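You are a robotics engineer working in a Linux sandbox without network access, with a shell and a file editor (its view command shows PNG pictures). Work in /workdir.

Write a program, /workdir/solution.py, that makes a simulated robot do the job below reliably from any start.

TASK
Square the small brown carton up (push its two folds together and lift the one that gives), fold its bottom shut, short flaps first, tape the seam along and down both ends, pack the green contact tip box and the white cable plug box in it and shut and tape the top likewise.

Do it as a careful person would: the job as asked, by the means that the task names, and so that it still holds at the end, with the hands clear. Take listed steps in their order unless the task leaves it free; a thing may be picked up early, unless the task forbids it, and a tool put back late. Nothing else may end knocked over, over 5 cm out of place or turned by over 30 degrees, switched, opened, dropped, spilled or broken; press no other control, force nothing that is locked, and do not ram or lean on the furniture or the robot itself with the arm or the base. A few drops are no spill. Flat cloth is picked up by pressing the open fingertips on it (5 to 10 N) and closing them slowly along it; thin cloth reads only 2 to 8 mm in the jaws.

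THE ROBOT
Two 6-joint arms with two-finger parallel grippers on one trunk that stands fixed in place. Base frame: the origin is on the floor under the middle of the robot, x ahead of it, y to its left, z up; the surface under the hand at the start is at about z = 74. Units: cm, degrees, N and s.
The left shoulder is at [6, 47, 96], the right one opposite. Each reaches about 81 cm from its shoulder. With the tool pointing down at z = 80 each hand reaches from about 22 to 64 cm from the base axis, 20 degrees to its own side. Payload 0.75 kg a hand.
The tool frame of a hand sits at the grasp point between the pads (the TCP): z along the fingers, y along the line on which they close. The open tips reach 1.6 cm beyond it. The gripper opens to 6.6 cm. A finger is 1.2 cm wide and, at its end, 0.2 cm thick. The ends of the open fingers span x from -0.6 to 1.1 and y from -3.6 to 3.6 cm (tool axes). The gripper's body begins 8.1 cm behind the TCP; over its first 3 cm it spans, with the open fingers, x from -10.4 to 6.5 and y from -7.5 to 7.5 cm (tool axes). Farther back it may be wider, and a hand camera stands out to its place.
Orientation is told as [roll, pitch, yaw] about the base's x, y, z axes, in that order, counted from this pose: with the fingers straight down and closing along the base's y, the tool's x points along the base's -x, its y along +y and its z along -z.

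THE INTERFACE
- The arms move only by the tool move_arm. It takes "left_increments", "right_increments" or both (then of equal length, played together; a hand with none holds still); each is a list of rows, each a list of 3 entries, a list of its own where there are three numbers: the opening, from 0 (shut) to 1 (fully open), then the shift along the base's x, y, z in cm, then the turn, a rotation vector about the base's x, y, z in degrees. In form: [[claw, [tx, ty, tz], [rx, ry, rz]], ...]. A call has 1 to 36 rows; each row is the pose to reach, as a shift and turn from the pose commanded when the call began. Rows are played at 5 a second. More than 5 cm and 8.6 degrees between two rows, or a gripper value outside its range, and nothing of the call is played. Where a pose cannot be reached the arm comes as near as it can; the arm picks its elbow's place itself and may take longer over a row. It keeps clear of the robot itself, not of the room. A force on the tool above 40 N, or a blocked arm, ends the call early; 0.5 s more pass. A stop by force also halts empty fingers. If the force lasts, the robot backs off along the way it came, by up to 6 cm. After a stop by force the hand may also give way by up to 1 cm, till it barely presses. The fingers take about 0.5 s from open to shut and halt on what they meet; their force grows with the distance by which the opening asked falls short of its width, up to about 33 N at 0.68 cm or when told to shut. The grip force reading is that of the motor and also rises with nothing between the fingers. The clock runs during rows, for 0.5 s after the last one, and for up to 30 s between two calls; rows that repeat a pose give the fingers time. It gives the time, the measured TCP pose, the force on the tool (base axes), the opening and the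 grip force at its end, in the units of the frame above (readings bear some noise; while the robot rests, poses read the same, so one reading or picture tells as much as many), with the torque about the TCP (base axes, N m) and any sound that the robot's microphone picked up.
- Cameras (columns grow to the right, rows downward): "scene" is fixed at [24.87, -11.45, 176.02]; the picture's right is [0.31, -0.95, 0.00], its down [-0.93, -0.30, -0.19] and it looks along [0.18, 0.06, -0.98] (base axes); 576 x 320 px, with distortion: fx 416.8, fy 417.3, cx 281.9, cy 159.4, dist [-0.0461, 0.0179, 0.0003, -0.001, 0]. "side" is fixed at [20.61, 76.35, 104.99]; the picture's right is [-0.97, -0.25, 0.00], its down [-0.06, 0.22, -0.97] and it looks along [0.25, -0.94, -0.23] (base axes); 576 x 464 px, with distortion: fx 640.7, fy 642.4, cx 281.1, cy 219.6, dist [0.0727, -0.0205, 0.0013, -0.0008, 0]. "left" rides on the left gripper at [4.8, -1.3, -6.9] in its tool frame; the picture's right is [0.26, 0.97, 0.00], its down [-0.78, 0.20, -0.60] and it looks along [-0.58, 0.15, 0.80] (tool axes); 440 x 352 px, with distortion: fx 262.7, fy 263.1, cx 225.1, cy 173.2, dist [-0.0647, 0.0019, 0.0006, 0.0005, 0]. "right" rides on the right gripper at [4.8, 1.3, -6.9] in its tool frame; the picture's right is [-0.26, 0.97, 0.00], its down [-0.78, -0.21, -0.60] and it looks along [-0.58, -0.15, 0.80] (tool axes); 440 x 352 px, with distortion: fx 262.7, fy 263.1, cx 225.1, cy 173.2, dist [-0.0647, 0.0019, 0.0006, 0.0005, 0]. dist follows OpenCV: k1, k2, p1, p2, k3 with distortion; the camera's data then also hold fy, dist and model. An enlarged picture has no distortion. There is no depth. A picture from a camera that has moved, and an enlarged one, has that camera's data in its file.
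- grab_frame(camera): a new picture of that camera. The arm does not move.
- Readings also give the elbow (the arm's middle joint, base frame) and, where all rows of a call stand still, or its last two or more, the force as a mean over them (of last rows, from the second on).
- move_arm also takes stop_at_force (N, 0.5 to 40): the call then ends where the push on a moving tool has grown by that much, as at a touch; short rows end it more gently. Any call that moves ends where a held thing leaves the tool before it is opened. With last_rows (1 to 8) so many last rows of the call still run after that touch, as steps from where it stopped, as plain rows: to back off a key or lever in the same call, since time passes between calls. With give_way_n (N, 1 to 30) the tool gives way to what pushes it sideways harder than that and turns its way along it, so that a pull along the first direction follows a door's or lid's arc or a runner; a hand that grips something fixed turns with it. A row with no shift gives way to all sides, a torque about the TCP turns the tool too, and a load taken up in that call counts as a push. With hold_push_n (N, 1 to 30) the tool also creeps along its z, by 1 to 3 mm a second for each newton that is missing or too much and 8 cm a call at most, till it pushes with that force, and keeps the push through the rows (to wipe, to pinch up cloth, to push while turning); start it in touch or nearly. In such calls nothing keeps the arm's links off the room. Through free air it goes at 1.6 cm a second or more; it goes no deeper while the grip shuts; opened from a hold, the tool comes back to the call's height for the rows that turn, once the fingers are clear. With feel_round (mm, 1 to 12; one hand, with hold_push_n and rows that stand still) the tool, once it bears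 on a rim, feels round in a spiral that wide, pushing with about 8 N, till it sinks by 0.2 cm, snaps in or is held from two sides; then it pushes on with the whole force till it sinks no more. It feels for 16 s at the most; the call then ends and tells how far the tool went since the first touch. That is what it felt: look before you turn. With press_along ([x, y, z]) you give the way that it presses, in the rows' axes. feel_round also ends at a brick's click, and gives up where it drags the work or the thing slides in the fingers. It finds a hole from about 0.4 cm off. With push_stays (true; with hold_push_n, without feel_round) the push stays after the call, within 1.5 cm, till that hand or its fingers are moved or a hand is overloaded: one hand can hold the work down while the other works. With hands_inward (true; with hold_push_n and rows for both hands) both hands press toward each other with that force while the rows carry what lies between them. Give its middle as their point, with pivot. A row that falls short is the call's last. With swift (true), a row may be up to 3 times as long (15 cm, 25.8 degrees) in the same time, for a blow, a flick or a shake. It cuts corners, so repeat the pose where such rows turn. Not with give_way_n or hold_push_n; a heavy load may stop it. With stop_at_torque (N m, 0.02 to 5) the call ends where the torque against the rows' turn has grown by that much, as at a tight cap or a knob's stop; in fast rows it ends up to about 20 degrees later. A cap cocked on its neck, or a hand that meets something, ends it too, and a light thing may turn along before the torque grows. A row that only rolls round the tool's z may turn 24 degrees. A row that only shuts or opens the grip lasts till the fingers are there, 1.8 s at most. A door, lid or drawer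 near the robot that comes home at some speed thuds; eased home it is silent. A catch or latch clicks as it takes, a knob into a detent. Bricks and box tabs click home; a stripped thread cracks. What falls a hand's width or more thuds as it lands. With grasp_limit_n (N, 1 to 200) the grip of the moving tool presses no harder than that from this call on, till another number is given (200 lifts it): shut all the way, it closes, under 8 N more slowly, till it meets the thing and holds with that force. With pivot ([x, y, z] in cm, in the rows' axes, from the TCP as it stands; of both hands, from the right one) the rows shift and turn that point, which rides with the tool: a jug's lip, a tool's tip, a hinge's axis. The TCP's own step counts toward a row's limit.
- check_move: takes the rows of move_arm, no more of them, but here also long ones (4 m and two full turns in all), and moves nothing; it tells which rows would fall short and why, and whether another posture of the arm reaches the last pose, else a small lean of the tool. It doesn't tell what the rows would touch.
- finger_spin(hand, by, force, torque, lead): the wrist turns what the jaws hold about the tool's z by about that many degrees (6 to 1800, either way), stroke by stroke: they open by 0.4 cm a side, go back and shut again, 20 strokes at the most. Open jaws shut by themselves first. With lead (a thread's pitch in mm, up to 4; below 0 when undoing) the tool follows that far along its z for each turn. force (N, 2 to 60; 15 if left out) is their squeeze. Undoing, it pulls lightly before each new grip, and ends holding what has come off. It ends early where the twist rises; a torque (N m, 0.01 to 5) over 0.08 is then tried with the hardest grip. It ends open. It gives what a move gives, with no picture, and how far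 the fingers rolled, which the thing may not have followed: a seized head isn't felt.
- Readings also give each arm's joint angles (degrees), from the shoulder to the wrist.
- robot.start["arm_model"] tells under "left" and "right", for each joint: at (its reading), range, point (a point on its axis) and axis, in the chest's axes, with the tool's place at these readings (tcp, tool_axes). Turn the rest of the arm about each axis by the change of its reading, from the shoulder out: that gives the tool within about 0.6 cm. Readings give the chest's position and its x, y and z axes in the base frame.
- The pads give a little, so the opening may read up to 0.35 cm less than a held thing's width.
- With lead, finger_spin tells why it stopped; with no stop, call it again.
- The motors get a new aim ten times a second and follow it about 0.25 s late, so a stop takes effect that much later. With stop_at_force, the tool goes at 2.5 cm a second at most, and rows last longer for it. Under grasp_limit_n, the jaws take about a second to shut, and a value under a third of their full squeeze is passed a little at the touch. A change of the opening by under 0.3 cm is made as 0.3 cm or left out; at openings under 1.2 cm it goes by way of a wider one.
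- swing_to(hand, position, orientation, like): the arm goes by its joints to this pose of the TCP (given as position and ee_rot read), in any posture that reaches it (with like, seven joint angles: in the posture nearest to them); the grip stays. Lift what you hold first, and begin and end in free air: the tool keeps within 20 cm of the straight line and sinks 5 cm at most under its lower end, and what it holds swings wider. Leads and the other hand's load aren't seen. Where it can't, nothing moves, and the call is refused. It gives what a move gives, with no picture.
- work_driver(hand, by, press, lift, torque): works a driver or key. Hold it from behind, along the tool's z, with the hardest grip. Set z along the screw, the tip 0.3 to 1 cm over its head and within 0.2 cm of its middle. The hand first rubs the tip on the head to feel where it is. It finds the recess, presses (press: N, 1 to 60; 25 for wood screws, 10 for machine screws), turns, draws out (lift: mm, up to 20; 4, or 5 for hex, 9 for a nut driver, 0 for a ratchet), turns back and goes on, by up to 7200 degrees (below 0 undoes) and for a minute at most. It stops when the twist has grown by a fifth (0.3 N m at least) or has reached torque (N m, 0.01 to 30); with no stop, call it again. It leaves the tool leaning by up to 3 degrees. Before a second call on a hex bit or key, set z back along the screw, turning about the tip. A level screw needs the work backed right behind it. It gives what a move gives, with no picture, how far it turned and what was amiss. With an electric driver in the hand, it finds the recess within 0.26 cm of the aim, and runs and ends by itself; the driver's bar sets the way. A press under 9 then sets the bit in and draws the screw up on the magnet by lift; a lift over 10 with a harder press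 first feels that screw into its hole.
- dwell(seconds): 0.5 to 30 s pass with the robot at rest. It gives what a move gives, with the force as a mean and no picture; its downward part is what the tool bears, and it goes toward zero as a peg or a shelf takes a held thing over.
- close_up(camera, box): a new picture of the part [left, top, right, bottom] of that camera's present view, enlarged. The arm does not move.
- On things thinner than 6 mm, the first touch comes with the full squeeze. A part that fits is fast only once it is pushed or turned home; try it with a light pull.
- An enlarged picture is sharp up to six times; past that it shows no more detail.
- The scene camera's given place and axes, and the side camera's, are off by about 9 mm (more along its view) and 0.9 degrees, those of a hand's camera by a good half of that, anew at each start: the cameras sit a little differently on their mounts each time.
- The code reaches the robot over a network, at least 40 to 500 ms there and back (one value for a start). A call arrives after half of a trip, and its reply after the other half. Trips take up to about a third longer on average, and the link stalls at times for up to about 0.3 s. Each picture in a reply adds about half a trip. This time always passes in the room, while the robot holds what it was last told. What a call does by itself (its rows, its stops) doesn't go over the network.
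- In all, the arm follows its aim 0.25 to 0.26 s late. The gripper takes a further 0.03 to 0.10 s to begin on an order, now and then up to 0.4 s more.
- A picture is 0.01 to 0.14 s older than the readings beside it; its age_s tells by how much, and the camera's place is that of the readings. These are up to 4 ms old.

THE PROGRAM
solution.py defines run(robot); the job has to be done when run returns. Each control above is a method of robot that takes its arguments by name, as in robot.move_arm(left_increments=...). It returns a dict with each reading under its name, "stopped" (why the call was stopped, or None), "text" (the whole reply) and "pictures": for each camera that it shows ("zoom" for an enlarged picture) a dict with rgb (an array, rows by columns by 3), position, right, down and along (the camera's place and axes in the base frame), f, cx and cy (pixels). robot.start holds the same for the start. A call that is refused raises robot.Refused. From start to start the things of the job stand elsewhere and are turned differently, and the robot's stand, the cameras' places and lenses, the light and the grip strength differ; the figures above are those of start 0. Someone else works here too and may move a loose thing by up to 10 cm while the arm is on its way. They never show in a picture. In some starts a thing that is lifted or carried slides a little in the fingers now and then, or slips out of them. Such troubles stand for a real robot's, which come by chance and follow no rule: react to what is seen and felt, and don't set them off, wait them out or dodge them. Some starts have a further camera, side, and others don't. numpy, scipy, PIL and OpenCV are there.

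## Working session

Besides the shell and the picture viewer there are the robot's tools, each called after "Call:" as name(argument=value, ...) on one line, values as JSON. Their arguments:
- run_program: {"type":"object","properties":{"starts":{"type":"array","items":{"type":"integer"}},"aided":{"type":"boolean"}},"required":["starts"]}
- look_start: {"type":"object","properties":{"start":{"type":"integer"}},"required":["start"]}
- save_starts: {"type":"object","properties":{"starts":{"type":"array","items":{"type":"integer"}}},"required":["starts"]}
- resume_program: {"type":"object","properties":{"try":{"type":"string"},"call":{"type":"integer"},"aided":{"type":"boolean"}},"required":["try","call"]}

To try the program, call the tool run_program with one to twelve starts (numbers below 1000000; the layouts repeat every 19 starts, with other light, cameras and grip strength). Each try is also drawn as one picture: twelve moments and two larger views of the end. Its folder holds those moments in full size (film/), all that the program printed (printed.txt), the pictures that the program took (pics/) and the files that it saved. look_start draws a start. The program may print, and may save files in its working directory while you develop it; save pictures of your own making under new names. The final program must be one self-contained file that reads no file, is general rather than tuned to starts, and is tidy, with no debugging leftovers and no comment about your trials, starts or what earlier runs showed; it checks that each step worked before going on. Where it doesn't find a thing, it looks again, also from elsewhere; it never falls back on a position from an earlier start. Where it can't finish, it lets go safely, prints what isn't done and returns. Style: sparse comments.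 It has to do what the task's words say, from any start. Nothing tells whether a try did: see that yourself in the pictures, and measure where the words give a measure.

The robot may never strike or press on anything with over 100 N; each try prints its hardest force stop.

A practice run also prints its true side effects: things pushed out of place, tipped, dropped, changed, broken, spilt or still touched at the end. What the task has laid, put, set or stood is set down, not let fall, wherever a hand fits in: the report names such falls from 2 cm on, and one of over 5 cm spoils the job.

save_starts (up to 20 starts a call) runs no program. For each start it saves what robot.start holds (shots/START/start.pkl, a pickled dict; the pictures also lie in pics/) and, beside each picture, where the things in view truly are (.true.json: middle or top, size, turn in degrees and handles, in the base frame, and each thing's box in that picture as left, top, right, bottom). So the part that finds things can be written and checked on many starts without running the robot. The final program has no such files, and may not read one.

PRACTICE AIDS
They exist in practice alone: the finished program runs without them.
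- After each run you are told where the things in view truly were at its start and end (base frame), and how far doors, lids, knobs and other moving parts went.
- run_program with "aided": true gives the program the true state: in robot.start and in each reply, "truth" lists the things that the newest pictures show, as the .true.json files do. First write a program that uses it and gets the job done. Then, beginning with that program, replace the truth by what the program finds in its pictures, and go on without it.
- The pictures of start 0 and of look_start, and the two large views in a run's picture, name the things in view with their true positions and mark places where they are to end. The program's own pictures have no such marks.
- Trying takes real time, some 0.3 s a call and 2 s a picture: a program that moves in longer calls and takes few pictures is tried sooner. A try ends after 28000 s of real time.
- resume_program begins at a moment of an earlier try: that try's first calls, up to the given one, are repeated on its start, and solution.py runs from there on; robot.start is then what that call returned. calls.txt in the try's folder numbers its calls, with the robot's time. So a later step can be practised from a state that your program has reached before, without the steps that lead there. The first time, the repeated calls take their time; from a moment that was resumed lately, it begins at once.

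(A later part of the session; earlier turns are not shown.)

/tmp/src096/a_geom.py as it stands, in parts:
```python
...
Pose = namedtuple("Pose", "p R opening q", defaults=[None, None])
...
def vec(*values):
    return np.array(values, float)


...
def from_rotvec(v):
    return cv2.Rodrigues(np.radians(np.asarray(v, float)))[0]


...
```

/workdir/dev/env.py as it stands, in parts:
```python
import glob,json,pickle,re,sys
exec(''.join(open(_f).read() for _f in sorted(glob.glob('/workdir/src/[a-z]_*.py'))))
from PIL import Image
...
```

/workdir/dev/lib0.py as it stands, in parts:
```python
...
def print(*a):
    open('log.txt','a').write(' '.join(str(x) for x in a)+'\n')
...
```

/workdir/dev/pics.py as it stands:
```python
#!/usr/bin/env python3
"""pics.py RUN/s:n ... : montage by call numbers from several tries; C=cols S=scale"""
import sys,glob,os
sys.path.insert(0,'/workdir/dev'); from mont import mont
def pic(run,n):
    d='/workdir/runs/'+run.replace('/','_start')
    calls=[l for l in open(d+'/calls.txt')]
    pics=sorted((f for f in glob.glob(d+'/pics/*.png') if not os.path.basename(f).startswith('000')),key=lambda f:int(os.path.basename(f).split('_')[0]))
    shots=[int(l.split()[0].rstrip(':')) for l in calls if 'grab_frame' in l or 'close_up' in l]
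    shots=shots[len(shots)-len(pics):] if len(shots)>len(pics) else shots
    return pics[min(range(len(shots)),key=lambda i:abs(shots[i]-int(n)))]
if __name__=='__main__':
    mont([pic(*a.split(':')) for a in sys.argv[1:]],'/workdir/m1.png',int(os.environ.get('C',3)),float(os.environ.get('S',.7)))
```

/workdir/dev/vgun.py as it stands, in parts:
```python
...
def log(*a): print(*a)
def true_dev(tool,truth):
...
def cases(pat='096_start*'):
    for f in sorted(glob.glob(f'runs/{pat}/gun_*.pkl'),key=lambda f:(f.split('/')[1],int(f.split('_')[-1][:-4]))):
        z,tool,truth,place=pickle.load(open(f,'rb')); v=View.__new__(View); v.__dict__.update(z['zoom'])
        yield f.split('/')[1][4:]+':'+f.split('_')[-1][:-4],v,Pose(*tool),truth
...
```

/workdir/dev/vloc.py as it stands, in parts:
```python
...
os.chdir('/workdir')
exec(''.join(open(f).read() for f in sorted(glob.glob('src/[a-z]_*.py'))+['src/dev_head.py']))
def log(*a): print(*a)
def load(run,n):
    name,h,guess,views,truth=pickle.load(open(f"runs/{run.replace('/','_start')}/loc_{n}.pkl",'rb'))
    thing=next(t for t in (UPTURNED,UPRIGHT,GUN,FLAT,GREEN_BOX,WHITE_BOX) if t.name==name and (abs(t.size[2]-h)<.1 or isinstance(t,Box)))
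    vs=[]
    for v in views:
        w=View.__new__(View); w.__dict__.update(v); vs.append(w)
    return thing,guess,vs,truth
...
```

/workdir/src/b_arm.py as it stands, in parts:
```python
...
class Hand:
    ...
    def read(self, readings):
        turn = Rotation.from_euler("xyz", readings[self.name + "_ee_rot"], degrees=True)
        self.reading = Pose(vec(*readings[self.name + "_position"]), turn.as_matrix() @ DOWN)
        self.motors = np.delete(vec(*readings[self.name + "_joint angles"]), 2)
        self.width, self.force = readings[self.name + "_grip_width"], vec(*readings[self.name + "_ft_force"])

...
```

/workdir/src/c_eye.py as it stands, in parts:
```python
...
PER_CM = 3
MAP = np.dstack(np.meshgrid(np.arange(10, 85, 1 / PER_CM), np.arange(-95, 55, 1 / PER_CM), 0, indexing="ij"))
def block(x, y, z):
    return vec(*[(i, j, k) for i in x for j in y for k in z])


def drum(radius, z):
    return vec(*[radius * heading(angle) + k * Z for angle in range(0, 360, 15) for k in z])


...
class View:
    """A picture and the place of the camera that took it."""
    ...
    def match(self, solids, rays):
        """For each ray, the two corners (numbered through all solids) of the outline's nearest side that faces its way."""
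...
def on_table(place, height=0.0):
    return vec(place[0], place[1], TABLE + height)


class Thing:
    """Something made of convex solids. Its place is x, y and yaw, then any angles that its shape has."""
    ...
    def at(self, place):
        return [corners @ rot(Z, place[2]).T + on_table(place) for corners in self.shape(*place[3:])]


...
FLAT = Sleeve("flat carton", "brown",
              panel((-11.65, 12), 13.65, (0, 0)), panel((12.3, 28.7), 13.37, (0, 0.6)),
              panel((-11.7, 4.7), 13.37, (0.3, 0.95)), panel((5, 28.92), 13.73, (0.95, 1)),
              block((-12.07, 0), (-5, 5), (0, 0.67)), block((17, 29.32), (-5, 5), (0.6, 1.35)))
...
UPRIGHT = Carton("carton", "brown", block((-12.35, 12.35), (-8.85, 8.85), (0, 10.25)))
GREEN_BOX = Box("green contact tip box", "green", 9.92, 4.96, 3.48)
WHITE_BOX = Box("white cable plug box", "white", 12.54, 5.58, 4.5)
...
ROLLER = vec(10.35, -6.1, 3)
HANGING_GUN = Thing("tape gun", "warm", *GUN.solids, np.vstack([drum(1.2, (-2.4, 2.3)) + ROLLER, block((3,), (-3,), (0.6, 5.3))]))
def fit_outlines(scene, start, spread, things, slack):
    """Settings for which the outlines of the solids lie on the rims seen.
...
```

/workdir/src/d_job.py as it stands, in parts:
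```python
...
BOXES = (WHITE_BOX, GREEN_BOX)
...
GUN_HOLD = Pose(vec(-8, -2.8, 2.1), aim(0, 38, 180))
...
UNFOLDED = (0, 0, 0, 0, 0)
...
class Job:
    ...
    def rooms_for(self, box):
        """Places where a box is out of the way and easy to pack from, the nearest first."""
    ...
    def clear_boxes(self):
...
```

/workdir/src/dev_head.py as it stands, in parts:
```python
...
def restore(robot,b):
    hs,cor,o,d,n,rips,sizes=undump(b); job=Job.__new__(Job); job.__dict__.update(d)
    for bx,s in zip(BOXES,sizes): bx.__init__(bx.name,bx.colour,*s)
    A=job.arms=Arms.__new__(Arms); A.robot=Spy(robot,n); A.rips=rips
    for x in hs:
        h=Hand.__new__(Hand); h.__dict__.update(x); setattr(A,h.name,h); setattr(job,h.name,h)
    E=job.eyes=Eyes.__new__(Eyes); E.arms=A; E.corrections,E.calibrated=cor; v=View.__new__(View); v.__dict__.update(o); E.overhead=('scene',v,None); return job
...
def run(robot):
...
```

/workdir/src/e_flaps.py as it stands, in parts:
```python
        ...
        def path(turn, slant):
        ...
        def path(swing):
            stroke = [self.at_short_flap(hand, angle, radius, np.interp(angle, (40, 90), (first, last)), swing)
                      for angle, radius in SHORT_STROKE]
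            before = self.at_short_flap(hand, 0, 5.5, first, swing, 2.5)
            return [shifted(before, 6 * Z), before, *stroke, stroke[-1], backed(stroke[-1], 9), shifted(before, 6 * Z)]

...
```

View /workdir/m1.png

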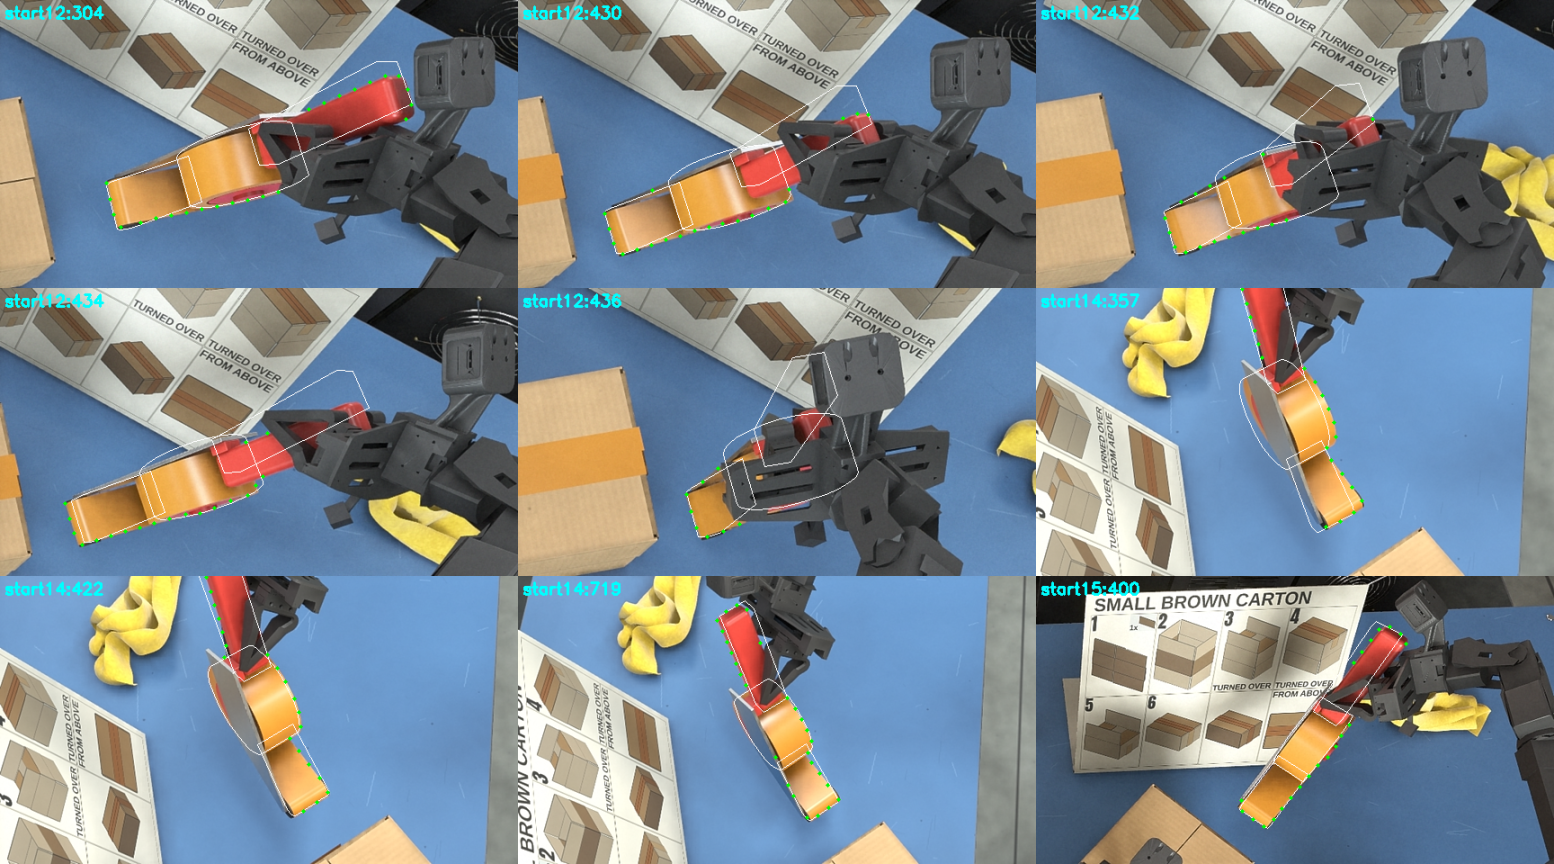

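```bash
cd /workdir && cat > /tmp/vg.py <<'E'
exec(open('/workdir/dev/vgun.py').read())
C=[]
for pat in ('097_start*','096_start[03479]','096_start5'):
    for name,v,tool,truth in cases(pat):
        t=true_dev(tool,truth)
        if t is not None: C.append((name,v,tool,t))
print(len(C))
def H(d,t,s,w=0,v=0): return Pose(GUN_HOLD.p+vec(s,v,w),from_rotvec((0,d,t)).T@GUN_HOLD.R)
def test(label,solids,spread,start=None):
    th=Thing('g','warm',*solids); E=[]
    for name,v,tool,t in C:
        def gun(x): h=H(*x); return [tool.p+(c-h.p)@h.R@tool.R.T for c in solids]
        x0=np.r_[9,np.zeros(len(spread)-1)]
        x,u,f=fit_outlines(lambda x:([v],[gun(x)]),x0,vec(*spread),[th],3)
        h=H(*x); P=tool.p+(ROLLER-h.p)@h.R@tool.R.T; G=tool.R@GUN_HOLD.R.T@from_rotvec(t[0])
        E.append([*((P-t[1])@G),f,x[0]-t[0][1]])
    E=np.array(E); ok=E[:,3]>0.55
    print(label,'ok',ok.sum(),'mean uvw',E[ok,:3].mean(0),'sd',E[ok,:3].std(0),'max',np.abs(E[ok,:3]-E[ok,:3].mean(0)).max(0),'fit',np.percentile(E[:,3],[10,50]),'droop',E[ok,4].mean().round(1),E[ok,4].std().round(1))
    return E
S=HANGING_GUN.solids
if __name__=='__main__':
    test('now',S,(6,1,2))
    test('shift',S,(6,1,2,0.5))
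    test('shift2',S,(6,1,2,0.5,0.3))
E
time python3 /tmp/vg.py
```

```text
66
now ok 46 mean uvw [ 0.01 -0.28  0.7 ] sd [0.7  0.31 0.44] max [3.7  0.89 1.35] fit [0.43 0.6 ] droop -0.7 1.9
shift ok 53 mean uvw [-0.06 -0.33  0.75] sd [0.69 0.3  0.42] max [3.62 0.62 1.15] fit [0.46 0.72] droop -0.8 2.1
shift2 ok 57 mean uvw [-0.1  -0.48  0.72] sd [0.97 0.32 0.41] max [4.11 0.8  1.19] fit [0.54 0.73] droop -0.8 2.0
real	0m7.713s
user	0m6.833s
sys	0m0.640s
```

```bash
cd /workdir && cat > /tmp/vg.py <<'E'
exec(open('/workdir/dev/vgun.py').read())
C=[]
for f in sorted(glob.glob('runs/097_start*/gun_*.pkl'))+sorted(glob.glob('runs/096_start[034579]/gun_*.pkl')):
    z,tool,truth,place=pickle.load(open(f,'rb')); v=View.__new__(View); v.__dict__.update(z['zoom']); tool=Pose(*tool)
    t=true_dev(tool,truth)
    d=os.path.dirname(f); n=int(f.split('_')[-1][:-4]); err=None
    for l in open(d+'/log.txt'):
        m=re.match(r'  see (\d+) carto \d \[.*?\] \[(.*?)\]',l)
        if m and int(m[1])<n: err=vec(*map(float,m[2].split()))
    if t is not None and err is not None and abs(err[:2]).max()<1.5 and 'start12/gun_43' not in f: C.append((f,v,tool,t,err))
print(len(C))
def H(d,t,s,w=0,v=0): return Pose(GUN_HOLD.p+vec(s,v,w),from_rotvec((0,d,t)).T@GUN_HOLD.R)
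def test(label,solids,spread,least=0.55,colour='warm'):
    th=Thing('g',colour,*solids); E=[]
    for name,v,tool,t,err in C:
        def gun(x): h=H(*x); return [tool.p+(c-h.p)@h.R@tool.R.T for c in solids]
        x0=np.r_[9,np.zeros(len(spread)-1)]
        x,u,f=fit_outlines(lambda x:([v],[gun(x)]),x0,vec(*spread),[th],3)
        h=H(*x); P=tool.p+(ROLLER-h.p)@h.R@tool.R.T; G=tool.R@GUN_HOLD.R.T@from_rotvec(t[0])
        E.append([*((P-t[1]-vec(*err[:2],0))@G),f,x[0]-t[0][1]])
    E=np.array(E); ok=E[:,3]>least
    print(label,'ok',ok.sum(),'mean uvw',E[ok,:3].mean(0),'sd',E[ok,:3].std(0),'max',np.abs(E[ok,:3]-E[ok,:3].mean(0)).max(0),'fit',np.percentile(E[:,3],[10,50]),'droop',E[ok,4].mean().round(1),E[ok,4].std().round(1))
    return E
S=HANGING_GUN.solids
if __name__=='__main__':
    test('now',S,(6,1,2))
    test('shift',S,(6,1,2,0.5))
    test('shift2',S,(6,1,2,0.5,0.3))
    test('shift2',S,(6,0.3,2,0.5,0.3))
    for hb in (block((-18.4,-5.6),(-3.9,-1.7),(1.4,4.4)),block((-18,-5.6),(-3.9,-1.7),(1.5,4.5)),block((-18.4,-5.6),(-3.8,-1.8),(1.6,4.6))):
        test('handle',(S[0],hb,S[2]),(6,0.5,2,0.5,0.3))
E
time python3 /tmp/vg.py
```

```text
62
now ok 43 mean uvw [ 0.11 -0.22  0.36] sd [0.42 0.26 0.33] max [1.55 0.55 1.14] fit [0.41 0.6 ] droop -0.3 1.1
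shift ok 49 mean uvw [ 0.06 -0.28  0.41] sd [0.42 0.28 0.3 ] max [1.15 0.61 1.  ] fit [0.46 0.72] droop -0.3 1.1
shift2 ok 53 mean uvw [ 0.03 -0.43  0.37] sd [0.77 0.3  0.32] max [2.82 0.75 0.95] fit [0.54 0.73] droop -0.3 1.0
shift2 ok 51 mean uvw [ 0.15 -0.31  0.4 ] sd [0.76 0.31 0.3 ] max [2.71 0.8  1.02] fit [0.5  0.72] droop -0.2 0.9
handle ok 51 mean uvw [-0.06 -0.37  0.43] sd [0.64 0.28 0.3 ] max [3.01 0.61 0.96] fit [0.5  0.74] droop -0.7 0.8
handle ok 51 mean uvw [-0.16 -0.33  0.44] sd [0.56 0.31 0.3 ] max [1.7  0.79 0.94] fit [0.5  0.73] droop -0.8 0.8
handle ok 50 mean uvw [-0.16 -0.36  0.46] sd [0.5  0.29 0.27] max [1.7  0.59 0.83] fit [0.5  0.71] droop -1.1 0.8
real	0m17.375s
user	0m14.925s
sys	0m0.973s
```

```bash
cd /workdir && sed -n '/MARK turn_upright/,$p' runs/097_start15/log.txt | cut -c1-170 | head -48; echo; cat runs/097_start3/log.txt | cut -c1-200 | head -40
```

```text
MARK turn_upright 534
  see 535 carto 1 [ 39.3  -3.2 -80.6  -0.7   0.    0.    0.    0. ] [-0.2 -0.6 -1.6]
  inside green contact tip box 0
  see 538 green 1 [ 32.6  15.5 -33.4] [ 0.3 -0.6 -1.4]
   543 gripped 4.96 l[-0.31 -0.15  0.21] r[-0.41  0.33 -0.19] 
  see 547 carto 2 [ 39.4  -3.2 -80.7  -0.9   0.    0.    0.    0. ] [-0.2 -0.6 -1.7]
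   551 entry F l[-4.  6. -2.] r[ 1. -1. -0.] l[0.22 0.05 0.21] r[-0.43  0.34 -0.16] W89.2 backB:90 c:[31.0, -4.2, 79.2] y101.0 t90 frontB:90 leftB:90 rightB:90
   553 entry F l[ 3.  1. 15.] r[ 1. -0. -0.] l[ 1.39 -0.01  2.19] r[-0.46  0.36 -0.16] W89.2 backB:90 c:[31.0, -4.2, 79.3] y101.0 t90 frontB:90 leftB:90 rightB:90
   555 down F l[-3.  4.  8.] r[ 1. -1. -0.] l[0.58 0.33 0.17] r[-0.46  0.36 -0.16] W89.2 backB:90 c:[31.6, -4.2, 79.2] y100.0 t90 frontB:90 leftB:90 rightB:90
   558 out F l[ 0. -2. -3.] r[ 1. -1.  0.] l[ 0.28  0.02 -0.4 ] r[-0.48  0.37 -0.13] W89.2 backB:90 c:[31.3, -4.2, 79.2] y101.0 t90 frontB:90 leftB:90 rightB:90
{'name': 'green contact tip box', 'centre': [43.9, -1.7, 76.5], 'size': [10.0, 5.0, 3.5], 'yaw': -80.0, 'tilt': 0, 'foot_top_z': [74.7, 78.2]}
  see 560 carto 1 [ 39.7  -3.2 -80.7  -0.7   0.    0.    0.    0. ] [-0.2 -0.7 -1.7]
  inside white cable plug box 0
  see 563 white 1 None near [  55.   14. -106.] 
  see 564 white 2 None near [  55.   14. -106.] 
  see 567 white 2 [57.1 19.  37.9] [ 0.4 -1.1 -1.1]
  see 569 white 1 None near [57. 19. 38.] 
  see 570 white 2 [57.  19.1 39.2] [ 0.3 -1.   0.2]
   573 gripped 5.44 l[-0.21 -0.07 -0.37] r[-0.55  0.4  -0.12] 
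  see 577 carto 2 [ 39.7  -3.2 -80.8  -0.9   0.    0.    0.    0. ] [-0.2 -0.6 -1.8]
   581 entry F l[ 6. -8. -3.] r[ 0. -0.  1.] l[-0.18  0.02 -0.87] r[-0.55  0.4  -0.12] W89.2 backB:90 c:[31.3, -4.2, 79.2] y101.0 t90 frontB:90 leftB:90 rightB:90
   583 entry F l[-6.  6. -1.] r[-0.  0.  1.] l[ 0.17 -0.01  0.3 ] r[-0.55  0.4  -0.12] W89.2 backB:90 c:[31.3, -4.2, 79.2] y101.0 t90 frontB:90 leftB:90 rightB:90
   585 down F l[-0.  4. 15.] r[0. 0. 0.] l[-0.06  0.05  0.46] r[-0.55  0.4  -0.12] W89.2 backB:90 c:[31.4, -4.4, 79.2] y101.0 t90 frontB:90 leftB:90 rightB:90
   588 out F l[ 6. -7.  1.] r[ 1.  1. -0.] l[-0.02  0.1  -1.02] r[-0.55  0.4  -0.12] W89.2 backB:90 c:[31.5, -4.4, 79.2] y101.0 t90 frontB:90 leftB:90 rightB:90
{'name': 'white cable plug box', 'centre': [36.6, -3.9, 77.0], 'size': [12.5, 5.5, 4.5], 'yaw': -81.0, 'tilt': 0, 'foot_top_z': [74.7, 79.2]}
  see 590 carto 1 [ 39.9  -3.4 -80.5  -0.7   0.    0.    0.    0. ] [-0.2 -0.7 -1.5]
  inside white cable plug box 6.05
  RETRY a box is not to be seen in the carton attempt>pack
  see 596 carto 1 [ 39.9  -3.4 -80.5  -0.7   0.    0.    0.    0. ] [-0.2 -0.7 -1.5]
  inside green contact tip box 51.43
  see 598 carto 1 [ 39.8  -3.4 -80.4  -0.6   0.    0.    0.    0. ] [-0.2 -0.7 -1.4]
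  inside white cable plug box 5.89
  see 601 white 1 None near [57. 19. 39.] 
  see 602 white 2 None near [57. 19. 39.] 
  see 605 white 2 None near [ 23.  48. -90.] 
  see 608 white 2 None near [ 54.  39. -90.] 
  see 615 white 2 None near [ 63. -11. -72.] 
  see 617 white 2 None near [ 22.  47. -90.] 
  see 620 white 2 None near [ 53.  39. -81.] 
  see 623 white 2 None near [ 59. -19. -54.] 
  see 628 white 2 None near [ 63. -11. -72.] 
  RETRY cannot find the white cable plug box attempt>pack>pack_box>pick_box>approach>find>search
  see 633 carto 1 [ 39.8  -3.4 -80.5  -0.7   0.    0.    0.    0. ] [-0.2 -0.7 -1.5]
  inside green contact tip box 51.75
  see 635 carto 1 [ 39.9  -3.4 -80.5  -0.6   0.    0.    0.    0. ] [-0.2 -0.7 -1.5]
  inside white cable plug box 5.93
  see 638 white 1 None near [57. 19. 39.] 
  see 639 white 2 None near [57. 19. 39.] 

  see 5 flat  2 [ 53.5 -15.1 -91.7] [-0.4  1.7 -0.7]
  see 7 white 2 [ 62.7   7.7 -92.5] [-0.4  1.5 -0.5]
  see 9 green 2 [ 48.4  17.2 -73.6] [-0.2  1.5 -0.6]
  cal True 15 [-0.76 -0.16  0.21  1.51 -0.7   0.81] [ 0.89  0.05  0.21 -2.36 -1.54 -2.4 ]
  see 42 tape  2 [ 58.7 -59.8 -15.3] 
MARK survey 45
  lay 36.67 [ 48.67  -8.4  -90.  ] [ 47.67 -15.   -68.  ] [ 47.67   3.83 -80.  ]
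  see 47 green 1 [ 48.8  15.9 -72.9] [0.2 0.2 0.1]
   52 gripped 4.98 l[-0.29  0.21 -0.35] r[-0.    0.12  0.37] 
  see 58 green 1 [  58.9   21.4 -103.7] [0.2 0.4 0.3]
  see 60 white 1 [ 63.4   6.4 -91.5] [0.3 0.2 0.5]
   63 drag l[ 0.1  -0.06  0.01] r[-0.07  0.12  0.49] 
  see 65 white 1 [ 58.9   9.7 -91.2] [ 0.2  0.  -0.2]
  see 67 white 1 [ 58.9   9.7 -90.8] [0.2 0.  0.2]
   70 drag l[ 0.05 -0.2   0.01] r[-0.09  0.13  0.53] 
  see 72 white 1 [ 54.1  12.6 -92.1] [ 0.3  0.1 -0.1]
  see 74 white 1 [ 54.1  12.8 -91.7] [0.3 0.3 0.3]
   78 gripped 0 l[ 0.68 -0.29  2.83] r[-0.08  0.16  0.53] 
  see 82 white 1 [ 52.5  12.3 -90.4] [ 0.2  0.2 -0.4]
   87 gripped 5.46 l[-0.03  0.16 -0.39] r[-0.05  0.15  0.54] 
  RETRY the left hand cannot reach its work attempt>clear_boxes>set_box_down>choose
  see 94 green 1 None near [  59.   21. -104.] 
  see 95 green 2 None near [  59.   21. -104.] 
  see 98 green 2 [55.8 24.3 56.6] [0.1 0.  0.6]
  see 100 green 1 [55.9 24.6 56.6] [0.2 0.3 0.6]
   105 gripped 4.95 l[0.13 0.21 0.09] r[-0.22  0.08 -0.05] 
  RETRY the left hand cannot reach its work attempt>clear_boxes>set_box_down>choose
  see 112 green 1 [55.9 24.6 56.4] [0.2 0.2 0.4]
   116 gripped 4.95 l[ 0.06  0.1  -0.05] r[-0.08  0.32 -0.08] 
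  RETRY the left hand cannot reach its work attempt>clear_boxes>set_box_down>choose
  see 123 green 1 [55.9 24.7 56.5] [0.2 0.3 0.5]
   128 gripped 4.95 l[-0.08 -0.06 -0.2 ] r[-0.21  0.11 -0.15] 
  RETRY the left hand cannot reach its work attempt>clear_boxes>set_box_down>choose
  see 135 green 1 [56.  24.7 55.8] [0.3 0.3 0.8]
   139 gripped 4.95 l[-0.08  0.21 -0.24] r[-0.19  0.1  -0.16] 
  RETRY the left hand cannot reach its work attempt>clear_boxes>set_box_down>choose
  see 146 green 1 [56.  24.8 55.6] [0.2 0.3 0.6]
   150 gripped 4.95 l[ 0.07  0.09 -0.15] r[-0.11  0.14 -0.06] 
FAILED the left hand cannot reach its work @ attempt>clear_boxes>set_box_down>choose
```

View /workdir/runs/097_start3/film.png

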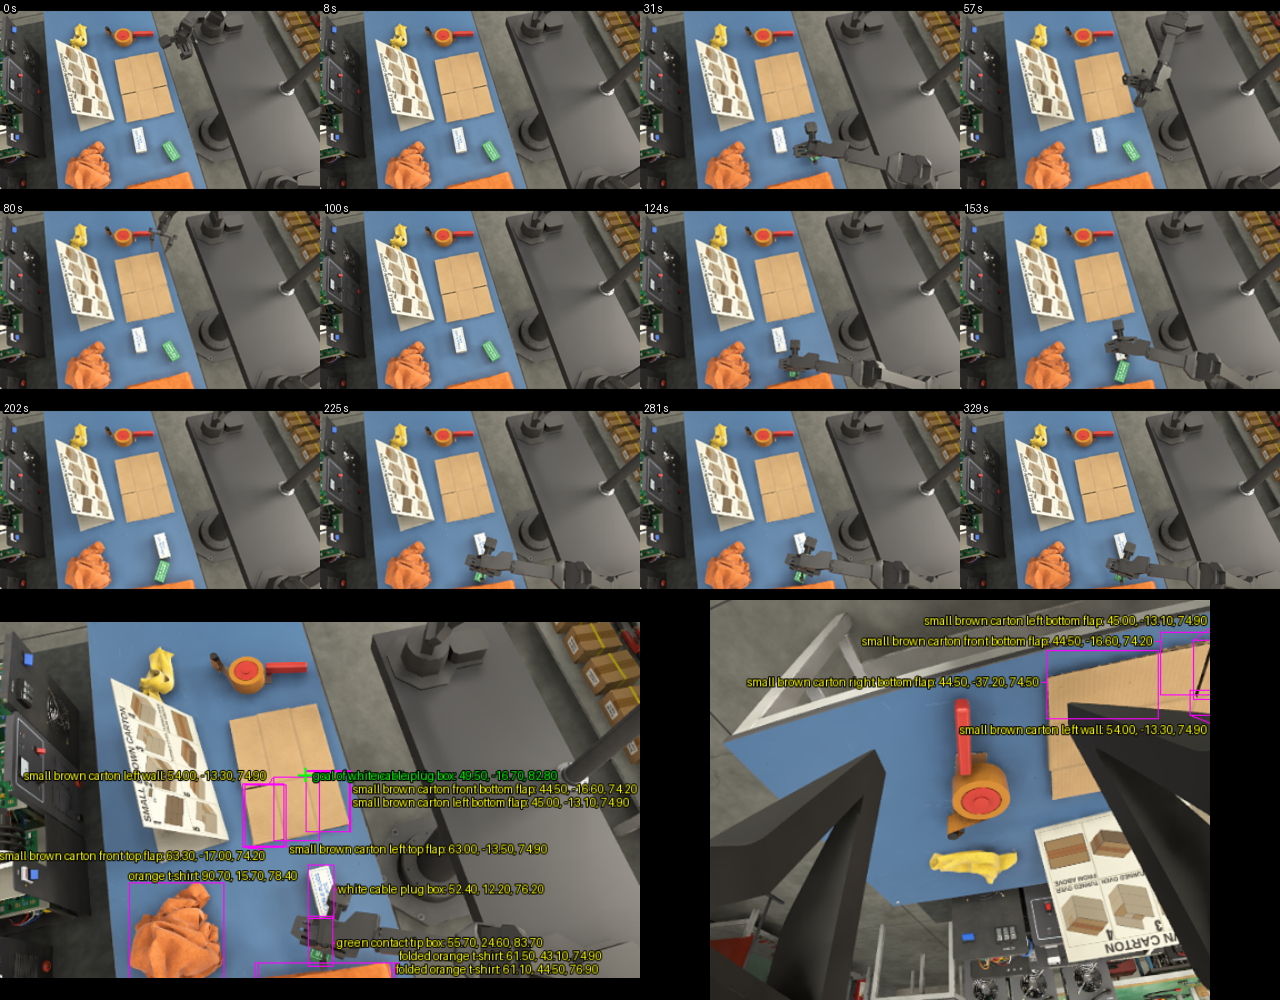

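```bash
cd /workdir && cat dev/env.py | head -30; cat > dev/vroom.py <<'E'
"""vroom.py RUN starts : simulate parking offline from the survey state, draw"""
import sys,pickle,glob,os
os.chdir('/workdir')
MOCK=False
exec(''.join(open(f).read() for f in sorted(glob.glob('src/[a-z]_*.py'))+['src/dev_head.py']))
def log(*a): print(*a)
class R0: start={}; Refused=Exception
def load(run,mark='survey'):
    return restore(R0(),open(f'runs/{run.replace("/","_start")}/state_{mark}.bin','rb').read())
def outline(im,solids,col):
    for c in solids: cv2.polylines(im,[cv2.convexHull(((c-MAP[0,0])[:,1::-1]*PER_CM*2).astype(np.int32))],True,col,1)
def picture(J,extra=()):
    im=cv2.resize(np.dstack([J.free*90+40]*3).astype(np.uint8),None,fx=2,fy=2,interpolation=cv2.INTER_NEAREST)
    outline(im,FLAT.at(J.flat_place),(0,200,255)); outline(im,UPRIGHT.at((*J.pack_place,*UNFOLDED))[:1],(255,160,0))
    outline(im,Thing("", "", block((-18, 30), (-14, 14), (0,)), block((-29, 0), (-4.5, 4.5), (0,))).at(J.flat_place),(0,120,160))
    outline(im,[drum(17,(0,))+on_table(J.work_place)],(200,100,0))
    for solids,col in extra: outline(im,solids,col)
    return im[:400,420:][::-1,::-1]
if __name__=='__main__':
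    ims=[]
    for s in sys.argv[1:]:
        J=load(s); ex=[(b.at(J.places[b]),(90,90,255)) for b in BOXES]+[(FLAT.at(J.places[FLAT]),(0,90,90))]; out=[]
        def pick(box,*a): J.left.holds=box; J.box_lean=20
        def put(room=None):
            b=J.left.holds; J.places[b]=J.rooms_for(b)[0] if room is None else room; out.append(b.name[0]+str(J.places[b].round())); J.left.holds=None
        J.pick_box=pick; J.set_box_down=put; J.rest=lambda *a:None
        J.clear_boxes(); print(s,J.edge.round(),' '.join(out))
        ex+=[(WHITE_BOX.at(J.places[WHITE_BOX]),(255,255,255)),(GREEN_BOX.at(J.places[GREEN_BOX]),(0,255,0))]
        im=picture(J,ex).copy(); cv2.putText(im,s,(5,20),0,.6,(0,255,255),2); ims.append(im)
    while len(ims)%4: ims.append(ims[0]*0)
    cv2.imwrite('m1.png',cv2.resize(np.vstack([np.hstack(ims[i:i+4]) for i in range(0,len(ims),4)]),None,fx=.8,fy=.8,interpolation=cv2.INTER_AREA))
E
python3 dev/vroom.py 097/{1,3,5,8,9,10,12,14,15,16,17,18} 096/{0,2,4,6,7,11,13}
```

```text
import glob,json,pickle,re,sys
exec(''.join(open(_f).read() for _f in sorted(glob.glob('/workdir/src/[a-z]_*.py'))))
from PIL import Image
np.set_printoptions(precision=2, suppress=True, linewidth=200)
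def load(f):
    p=json.load(open(f.replace('.png','.json')))
    p={k:(np.array(v) if isinstance(v,list) else v) for k,v in p.items()}
    p['rgb']=np.array(Image.open(f).convert('RGB')); return p
def tr(i):
    T={}
    for f in glob.glob(f'/workdir/shots/{i%19}/pics/000_*.true.json'):
        t=json.load(open(f)); t=t if isinstance(t,list) else t['things']
        for x in t: T[x['name']]=x
    return T
def draw(view,solids,col=(255,255,0),im=None):
    im=view.rgb.copy() if im is None else im
    for c in solids: cv2.polylines(im,[cv2.convexHull((view.project(c)*16).astype(np.int32))],True,col,1,cv2.LINE_AA,4)
    return im
def sheet(ims,cols,f='/workdir/m1.png',s=1):
    ims=[cv2.resize(i,None,fx=s,fy=s,interpolation=cv2.INTER_AREA) for i in ims]
    h=max(i.shape[0] for i in ims); w=max(i.shape[1] for i in ims); W=np.zeros((h*((len(ims)+cols-1)//cols),w*cols,3),np.uint8)
    for k,i in enumerate(ims): W[k//cols*h:k//cols*h+i.shape[0],k%cols*w:k%cols*w+i.shape[1]]=i
    cv2.imwrite(f,W[...,::-1])
S0=pickle.load(open('/workdir/shots/0/start.pkl','rb')); HL,HR=Hand('left',S0),Hand('right',S0)
def flat(T):
    "front wall centre and yaw of the flat carton from truth"
    n='small brown carton'
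    if n in T: return vec(*T[n]['centre'][:2],T[n]['yaw'])
    ax=[T[k]['axis'] for k in (n+' back bottom flap',) if k in T]+[[-T[k]['axis'][1],T[k]['axis'][0]] for k in (n+' back wall',) if k in T]
    yaw=bearing(np.mean([a[:2] for a in ax],0)); return vec(*(vec(*T[n+' back wall']['centre'])-17*heading(yaw))[:2],yaw)
097/1 36.0 w[ 60.  20. -87.] g[42. 26. 60.]
097/3 37.0 g[ 61.  21. -75.] w[ 49. -53.  15.]
097/5 31.0 g[ 38.  23. -71.] w[ 57.  14. -78.]
097/8 26.0 g[ 37.  21. -15.] w[ 55.  13. -90.]
097/9 31.0 g[38. 21. 66.]
097/10 26.0 g[33. 16. 60.] w[ 55.  13. -90.]
097/12 26.0 w[ 55.  13. -90.] g[ 34.  17. -65.]
097/14 31.0 g[44. 22.  0.] w[ 57.  13. -90.]
097/15 26.0 g[ 33.  16. -34.] w[ 55.  13. -90.]
097/16 20.0 g[ 29.  15. -15.] w[ 54.  13. -90.]
097/17 31.0 g[38. 21. 15.] w[ 57.  13. -90.]
097/18 27.0 g[33. 16. 60.]
096/0 26.0 w[ 53.  21. -15.] g[37. 21. 76.]
096/2 26.0 w[ 55.  13. -90.] g[ 33.  16. -15.]
096/4 26.0 g[ 33.  16. -42.] w[ 55.  13. -90.]
096/6 27.0 w[55. 17. 75.] g[ 34.  18. -27.]
096/7 26.0 g[43. 29.  4.] w[ 55.  20. -90.]
096/11 21.0 w[52. 21.  0.]
096/13 26.0 w[ 55.  10. -75.] g[ 33.  14. -45.]
```

View /workdir/m1.png

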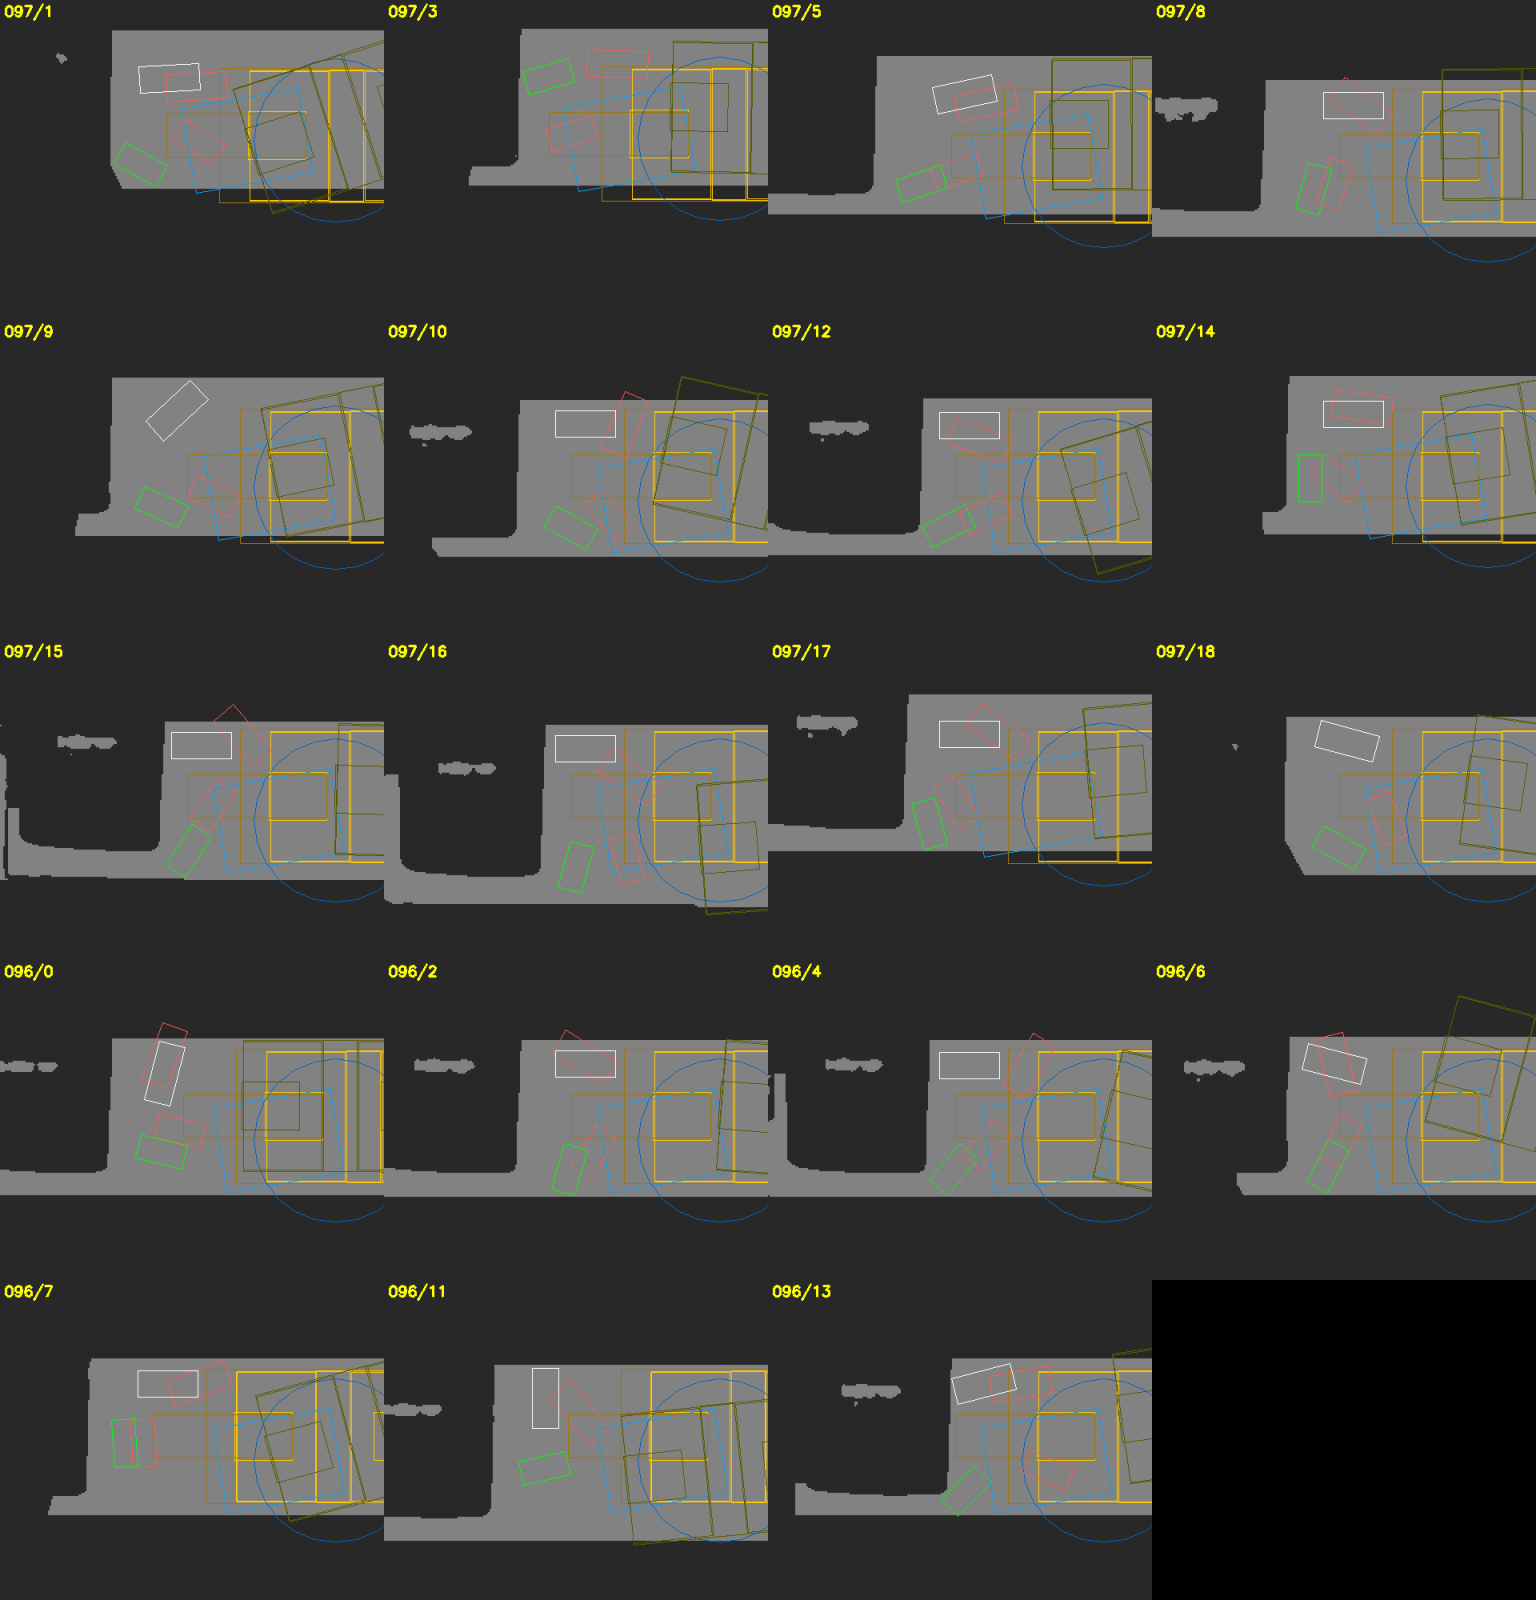

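```bash
cd /workdir && grep -n -B8 -A6 "RETRY the arm" runs/097_start15/log.txt | cut -c1-180; grep -n "white\|green" runs/097_start15/log.txt | head -14 | cut -c1-100; grep -h "inside" runs/097_start*/log.txt | grep -v " 0$" | awk '{print $2,$NF}' | tr '\n' ' '; C=3 S=.8 dev/pics.py 097/15:591 097/15:600 097/15:563 097/15:41 097/15:100 097/15:300
```

```text
49-   164 over F l[-3. -0. -0.] r[6. 5. 2.] l[-0.03 -0.01  0.02] r[-0.28 -0.04 -0.78] W125.1 c:[45.3, -12.3, 74.2] y-91.0 t0
50-   166 over F l[-1.  0. -1.] r[-5. -4.  3.] l[ 0.03 -0.03  0.06] r[-0.16 -0.09 -0.69] W134.8 c:[45.3, -12.2, 74.2] y-91.0 t0
51-   168 over F l[-0. -1.  0.] r[-9. -9. 18.] l[ 0.03 -0.03  0.06] r[ 0.48 -0.08  0.63] W135.0 c:[45.9, -10.8, 74.2] y-91.0 t0
52-   171 free l[0.19 0.08 0.42] r[0.25 0.13 0.6 ] W83.5 c:[45.8, -10.8, 74.2] y-91.0 t0
53-  see 173 flat  2 [ 45.4 -11.6 -92.7  83. ] [-0.4 -0.8 -1.7]
54-  see 179 flat  3 [ 45.4 -11.6 -92.6  83.1] [-0.4 -0.8 -1.6]
55-   186 89  F l[-10.  12.  33.] r[-6. -4.  7.] l[ 0.57 -0.82  2.09] r[-0.04  0.46 -0.47] W101.8 c:[45.8, -11.5, 74.2] y-93.0 t0
56-  >> 187 stopped in row 3 (left hand): the force on the tool passed its limit at 40 N (the readings are from after the stop); the commanded pose is now the measured one
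57:  RETRY the arm was stopped: stopped in row 3 (left hand): the force on the tool passed its limit at 40 N (the readings are from after the stop); the commanded pose is now the m
58-  see 195 flat  2 [ 45.5 -12.3 -94.1  82.9] [-0.4 -0.8 -1.1]
59-  see 199 flat  3 [ 45.5 -12.3 -94.2  82.9] [-0.4 -0.8 -1.2]
60-   206 89  F l[ 0. -1. 26.] r[-3. -4.  9.] l[-0.1  -1.51  1.71] r[-0.05  0.55 -0.36] W99.6 c:[46.6, -12.9, 74.2] y-96.0 t0
61-   208 97  F l[-4.  9. 31.] r[ -8. -20.  15.] l[ 0.11 -1.29  1.8 ] r[ 0.44 -1.02 -0.3 ] W101.8 c:[46.9, -13.0, 74.2] y-95.0 t0
62-   210 gap F l[-2.  4. 29.] r[  2. -10.  26.] l[-0.04 -1.33  1.66] r[ 0.33 -0.63 -0.45] W101.9 c:[46.9, -13.0, 74.2] y-95.0 t0
63-  >> 211 stopped in row 3 (right hand): the held thing left the tool; the commanded pose is now the measured one
2:  see 7 white 2 [57.4  7.3 41.1] [ 0.7  1.7 -0.9]
3:  see 9 green 2 [ 42.6  13.3 -32.9] [ 0.7  1.9 -0.9]
8:  see 47 green 1 [ 42.   10.7 -33.4] [ 0.1 -0.7 -1.4]
10:  see 58 green 1 [ 32.6  15.7 -33.3] [ 0.3 -0.4 -1.3]
11:  see 60 white 1 [56.7  4.6 42.2] [ 0.  -1.   0.2]
13:  see 65 white 1 None near [52.  8. 42.] 
14:  see 68 white 2 [52.3  7.6 39.1] [ 0.1 -1.1 -0.9]
15:  see 70 white 1 [52.4  7.7 38.7] [ 0.2 -1.  -1.3]
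17:  see 75 white 1 None near [48. 12. 39.] 
18:  see 78 white 2 [48.4 10.6 28.4] [ 0.2 -0.9 -1.6]
19:  see 80 white 1 [48.3 10.6 28.3] [ 0.1 -0.9 -1.7]
21:  see 91 white 1 [  54.8   13.6 -105.8] [ 0.4 -0.7 -1.8]
199:  inside green contact tip box 0
200:  see 538 green 1 [ 32.6  15.5 -33.4] [ 0.3 -0.6 -1.4]
white 63.00 green 53.93 white 68.87 green 52.65 white 69.47 green 48.50 white 6.05 green 51.43 white 5.89 green 51.75 white 5.93 green 51.13 white 5.94 green 51.48 white 5.99 green 51.61 white 5.96 white 66.42 green 53.10 green 54.34 white 58.77 green 53.85 white 63.08 green 53.67 
```

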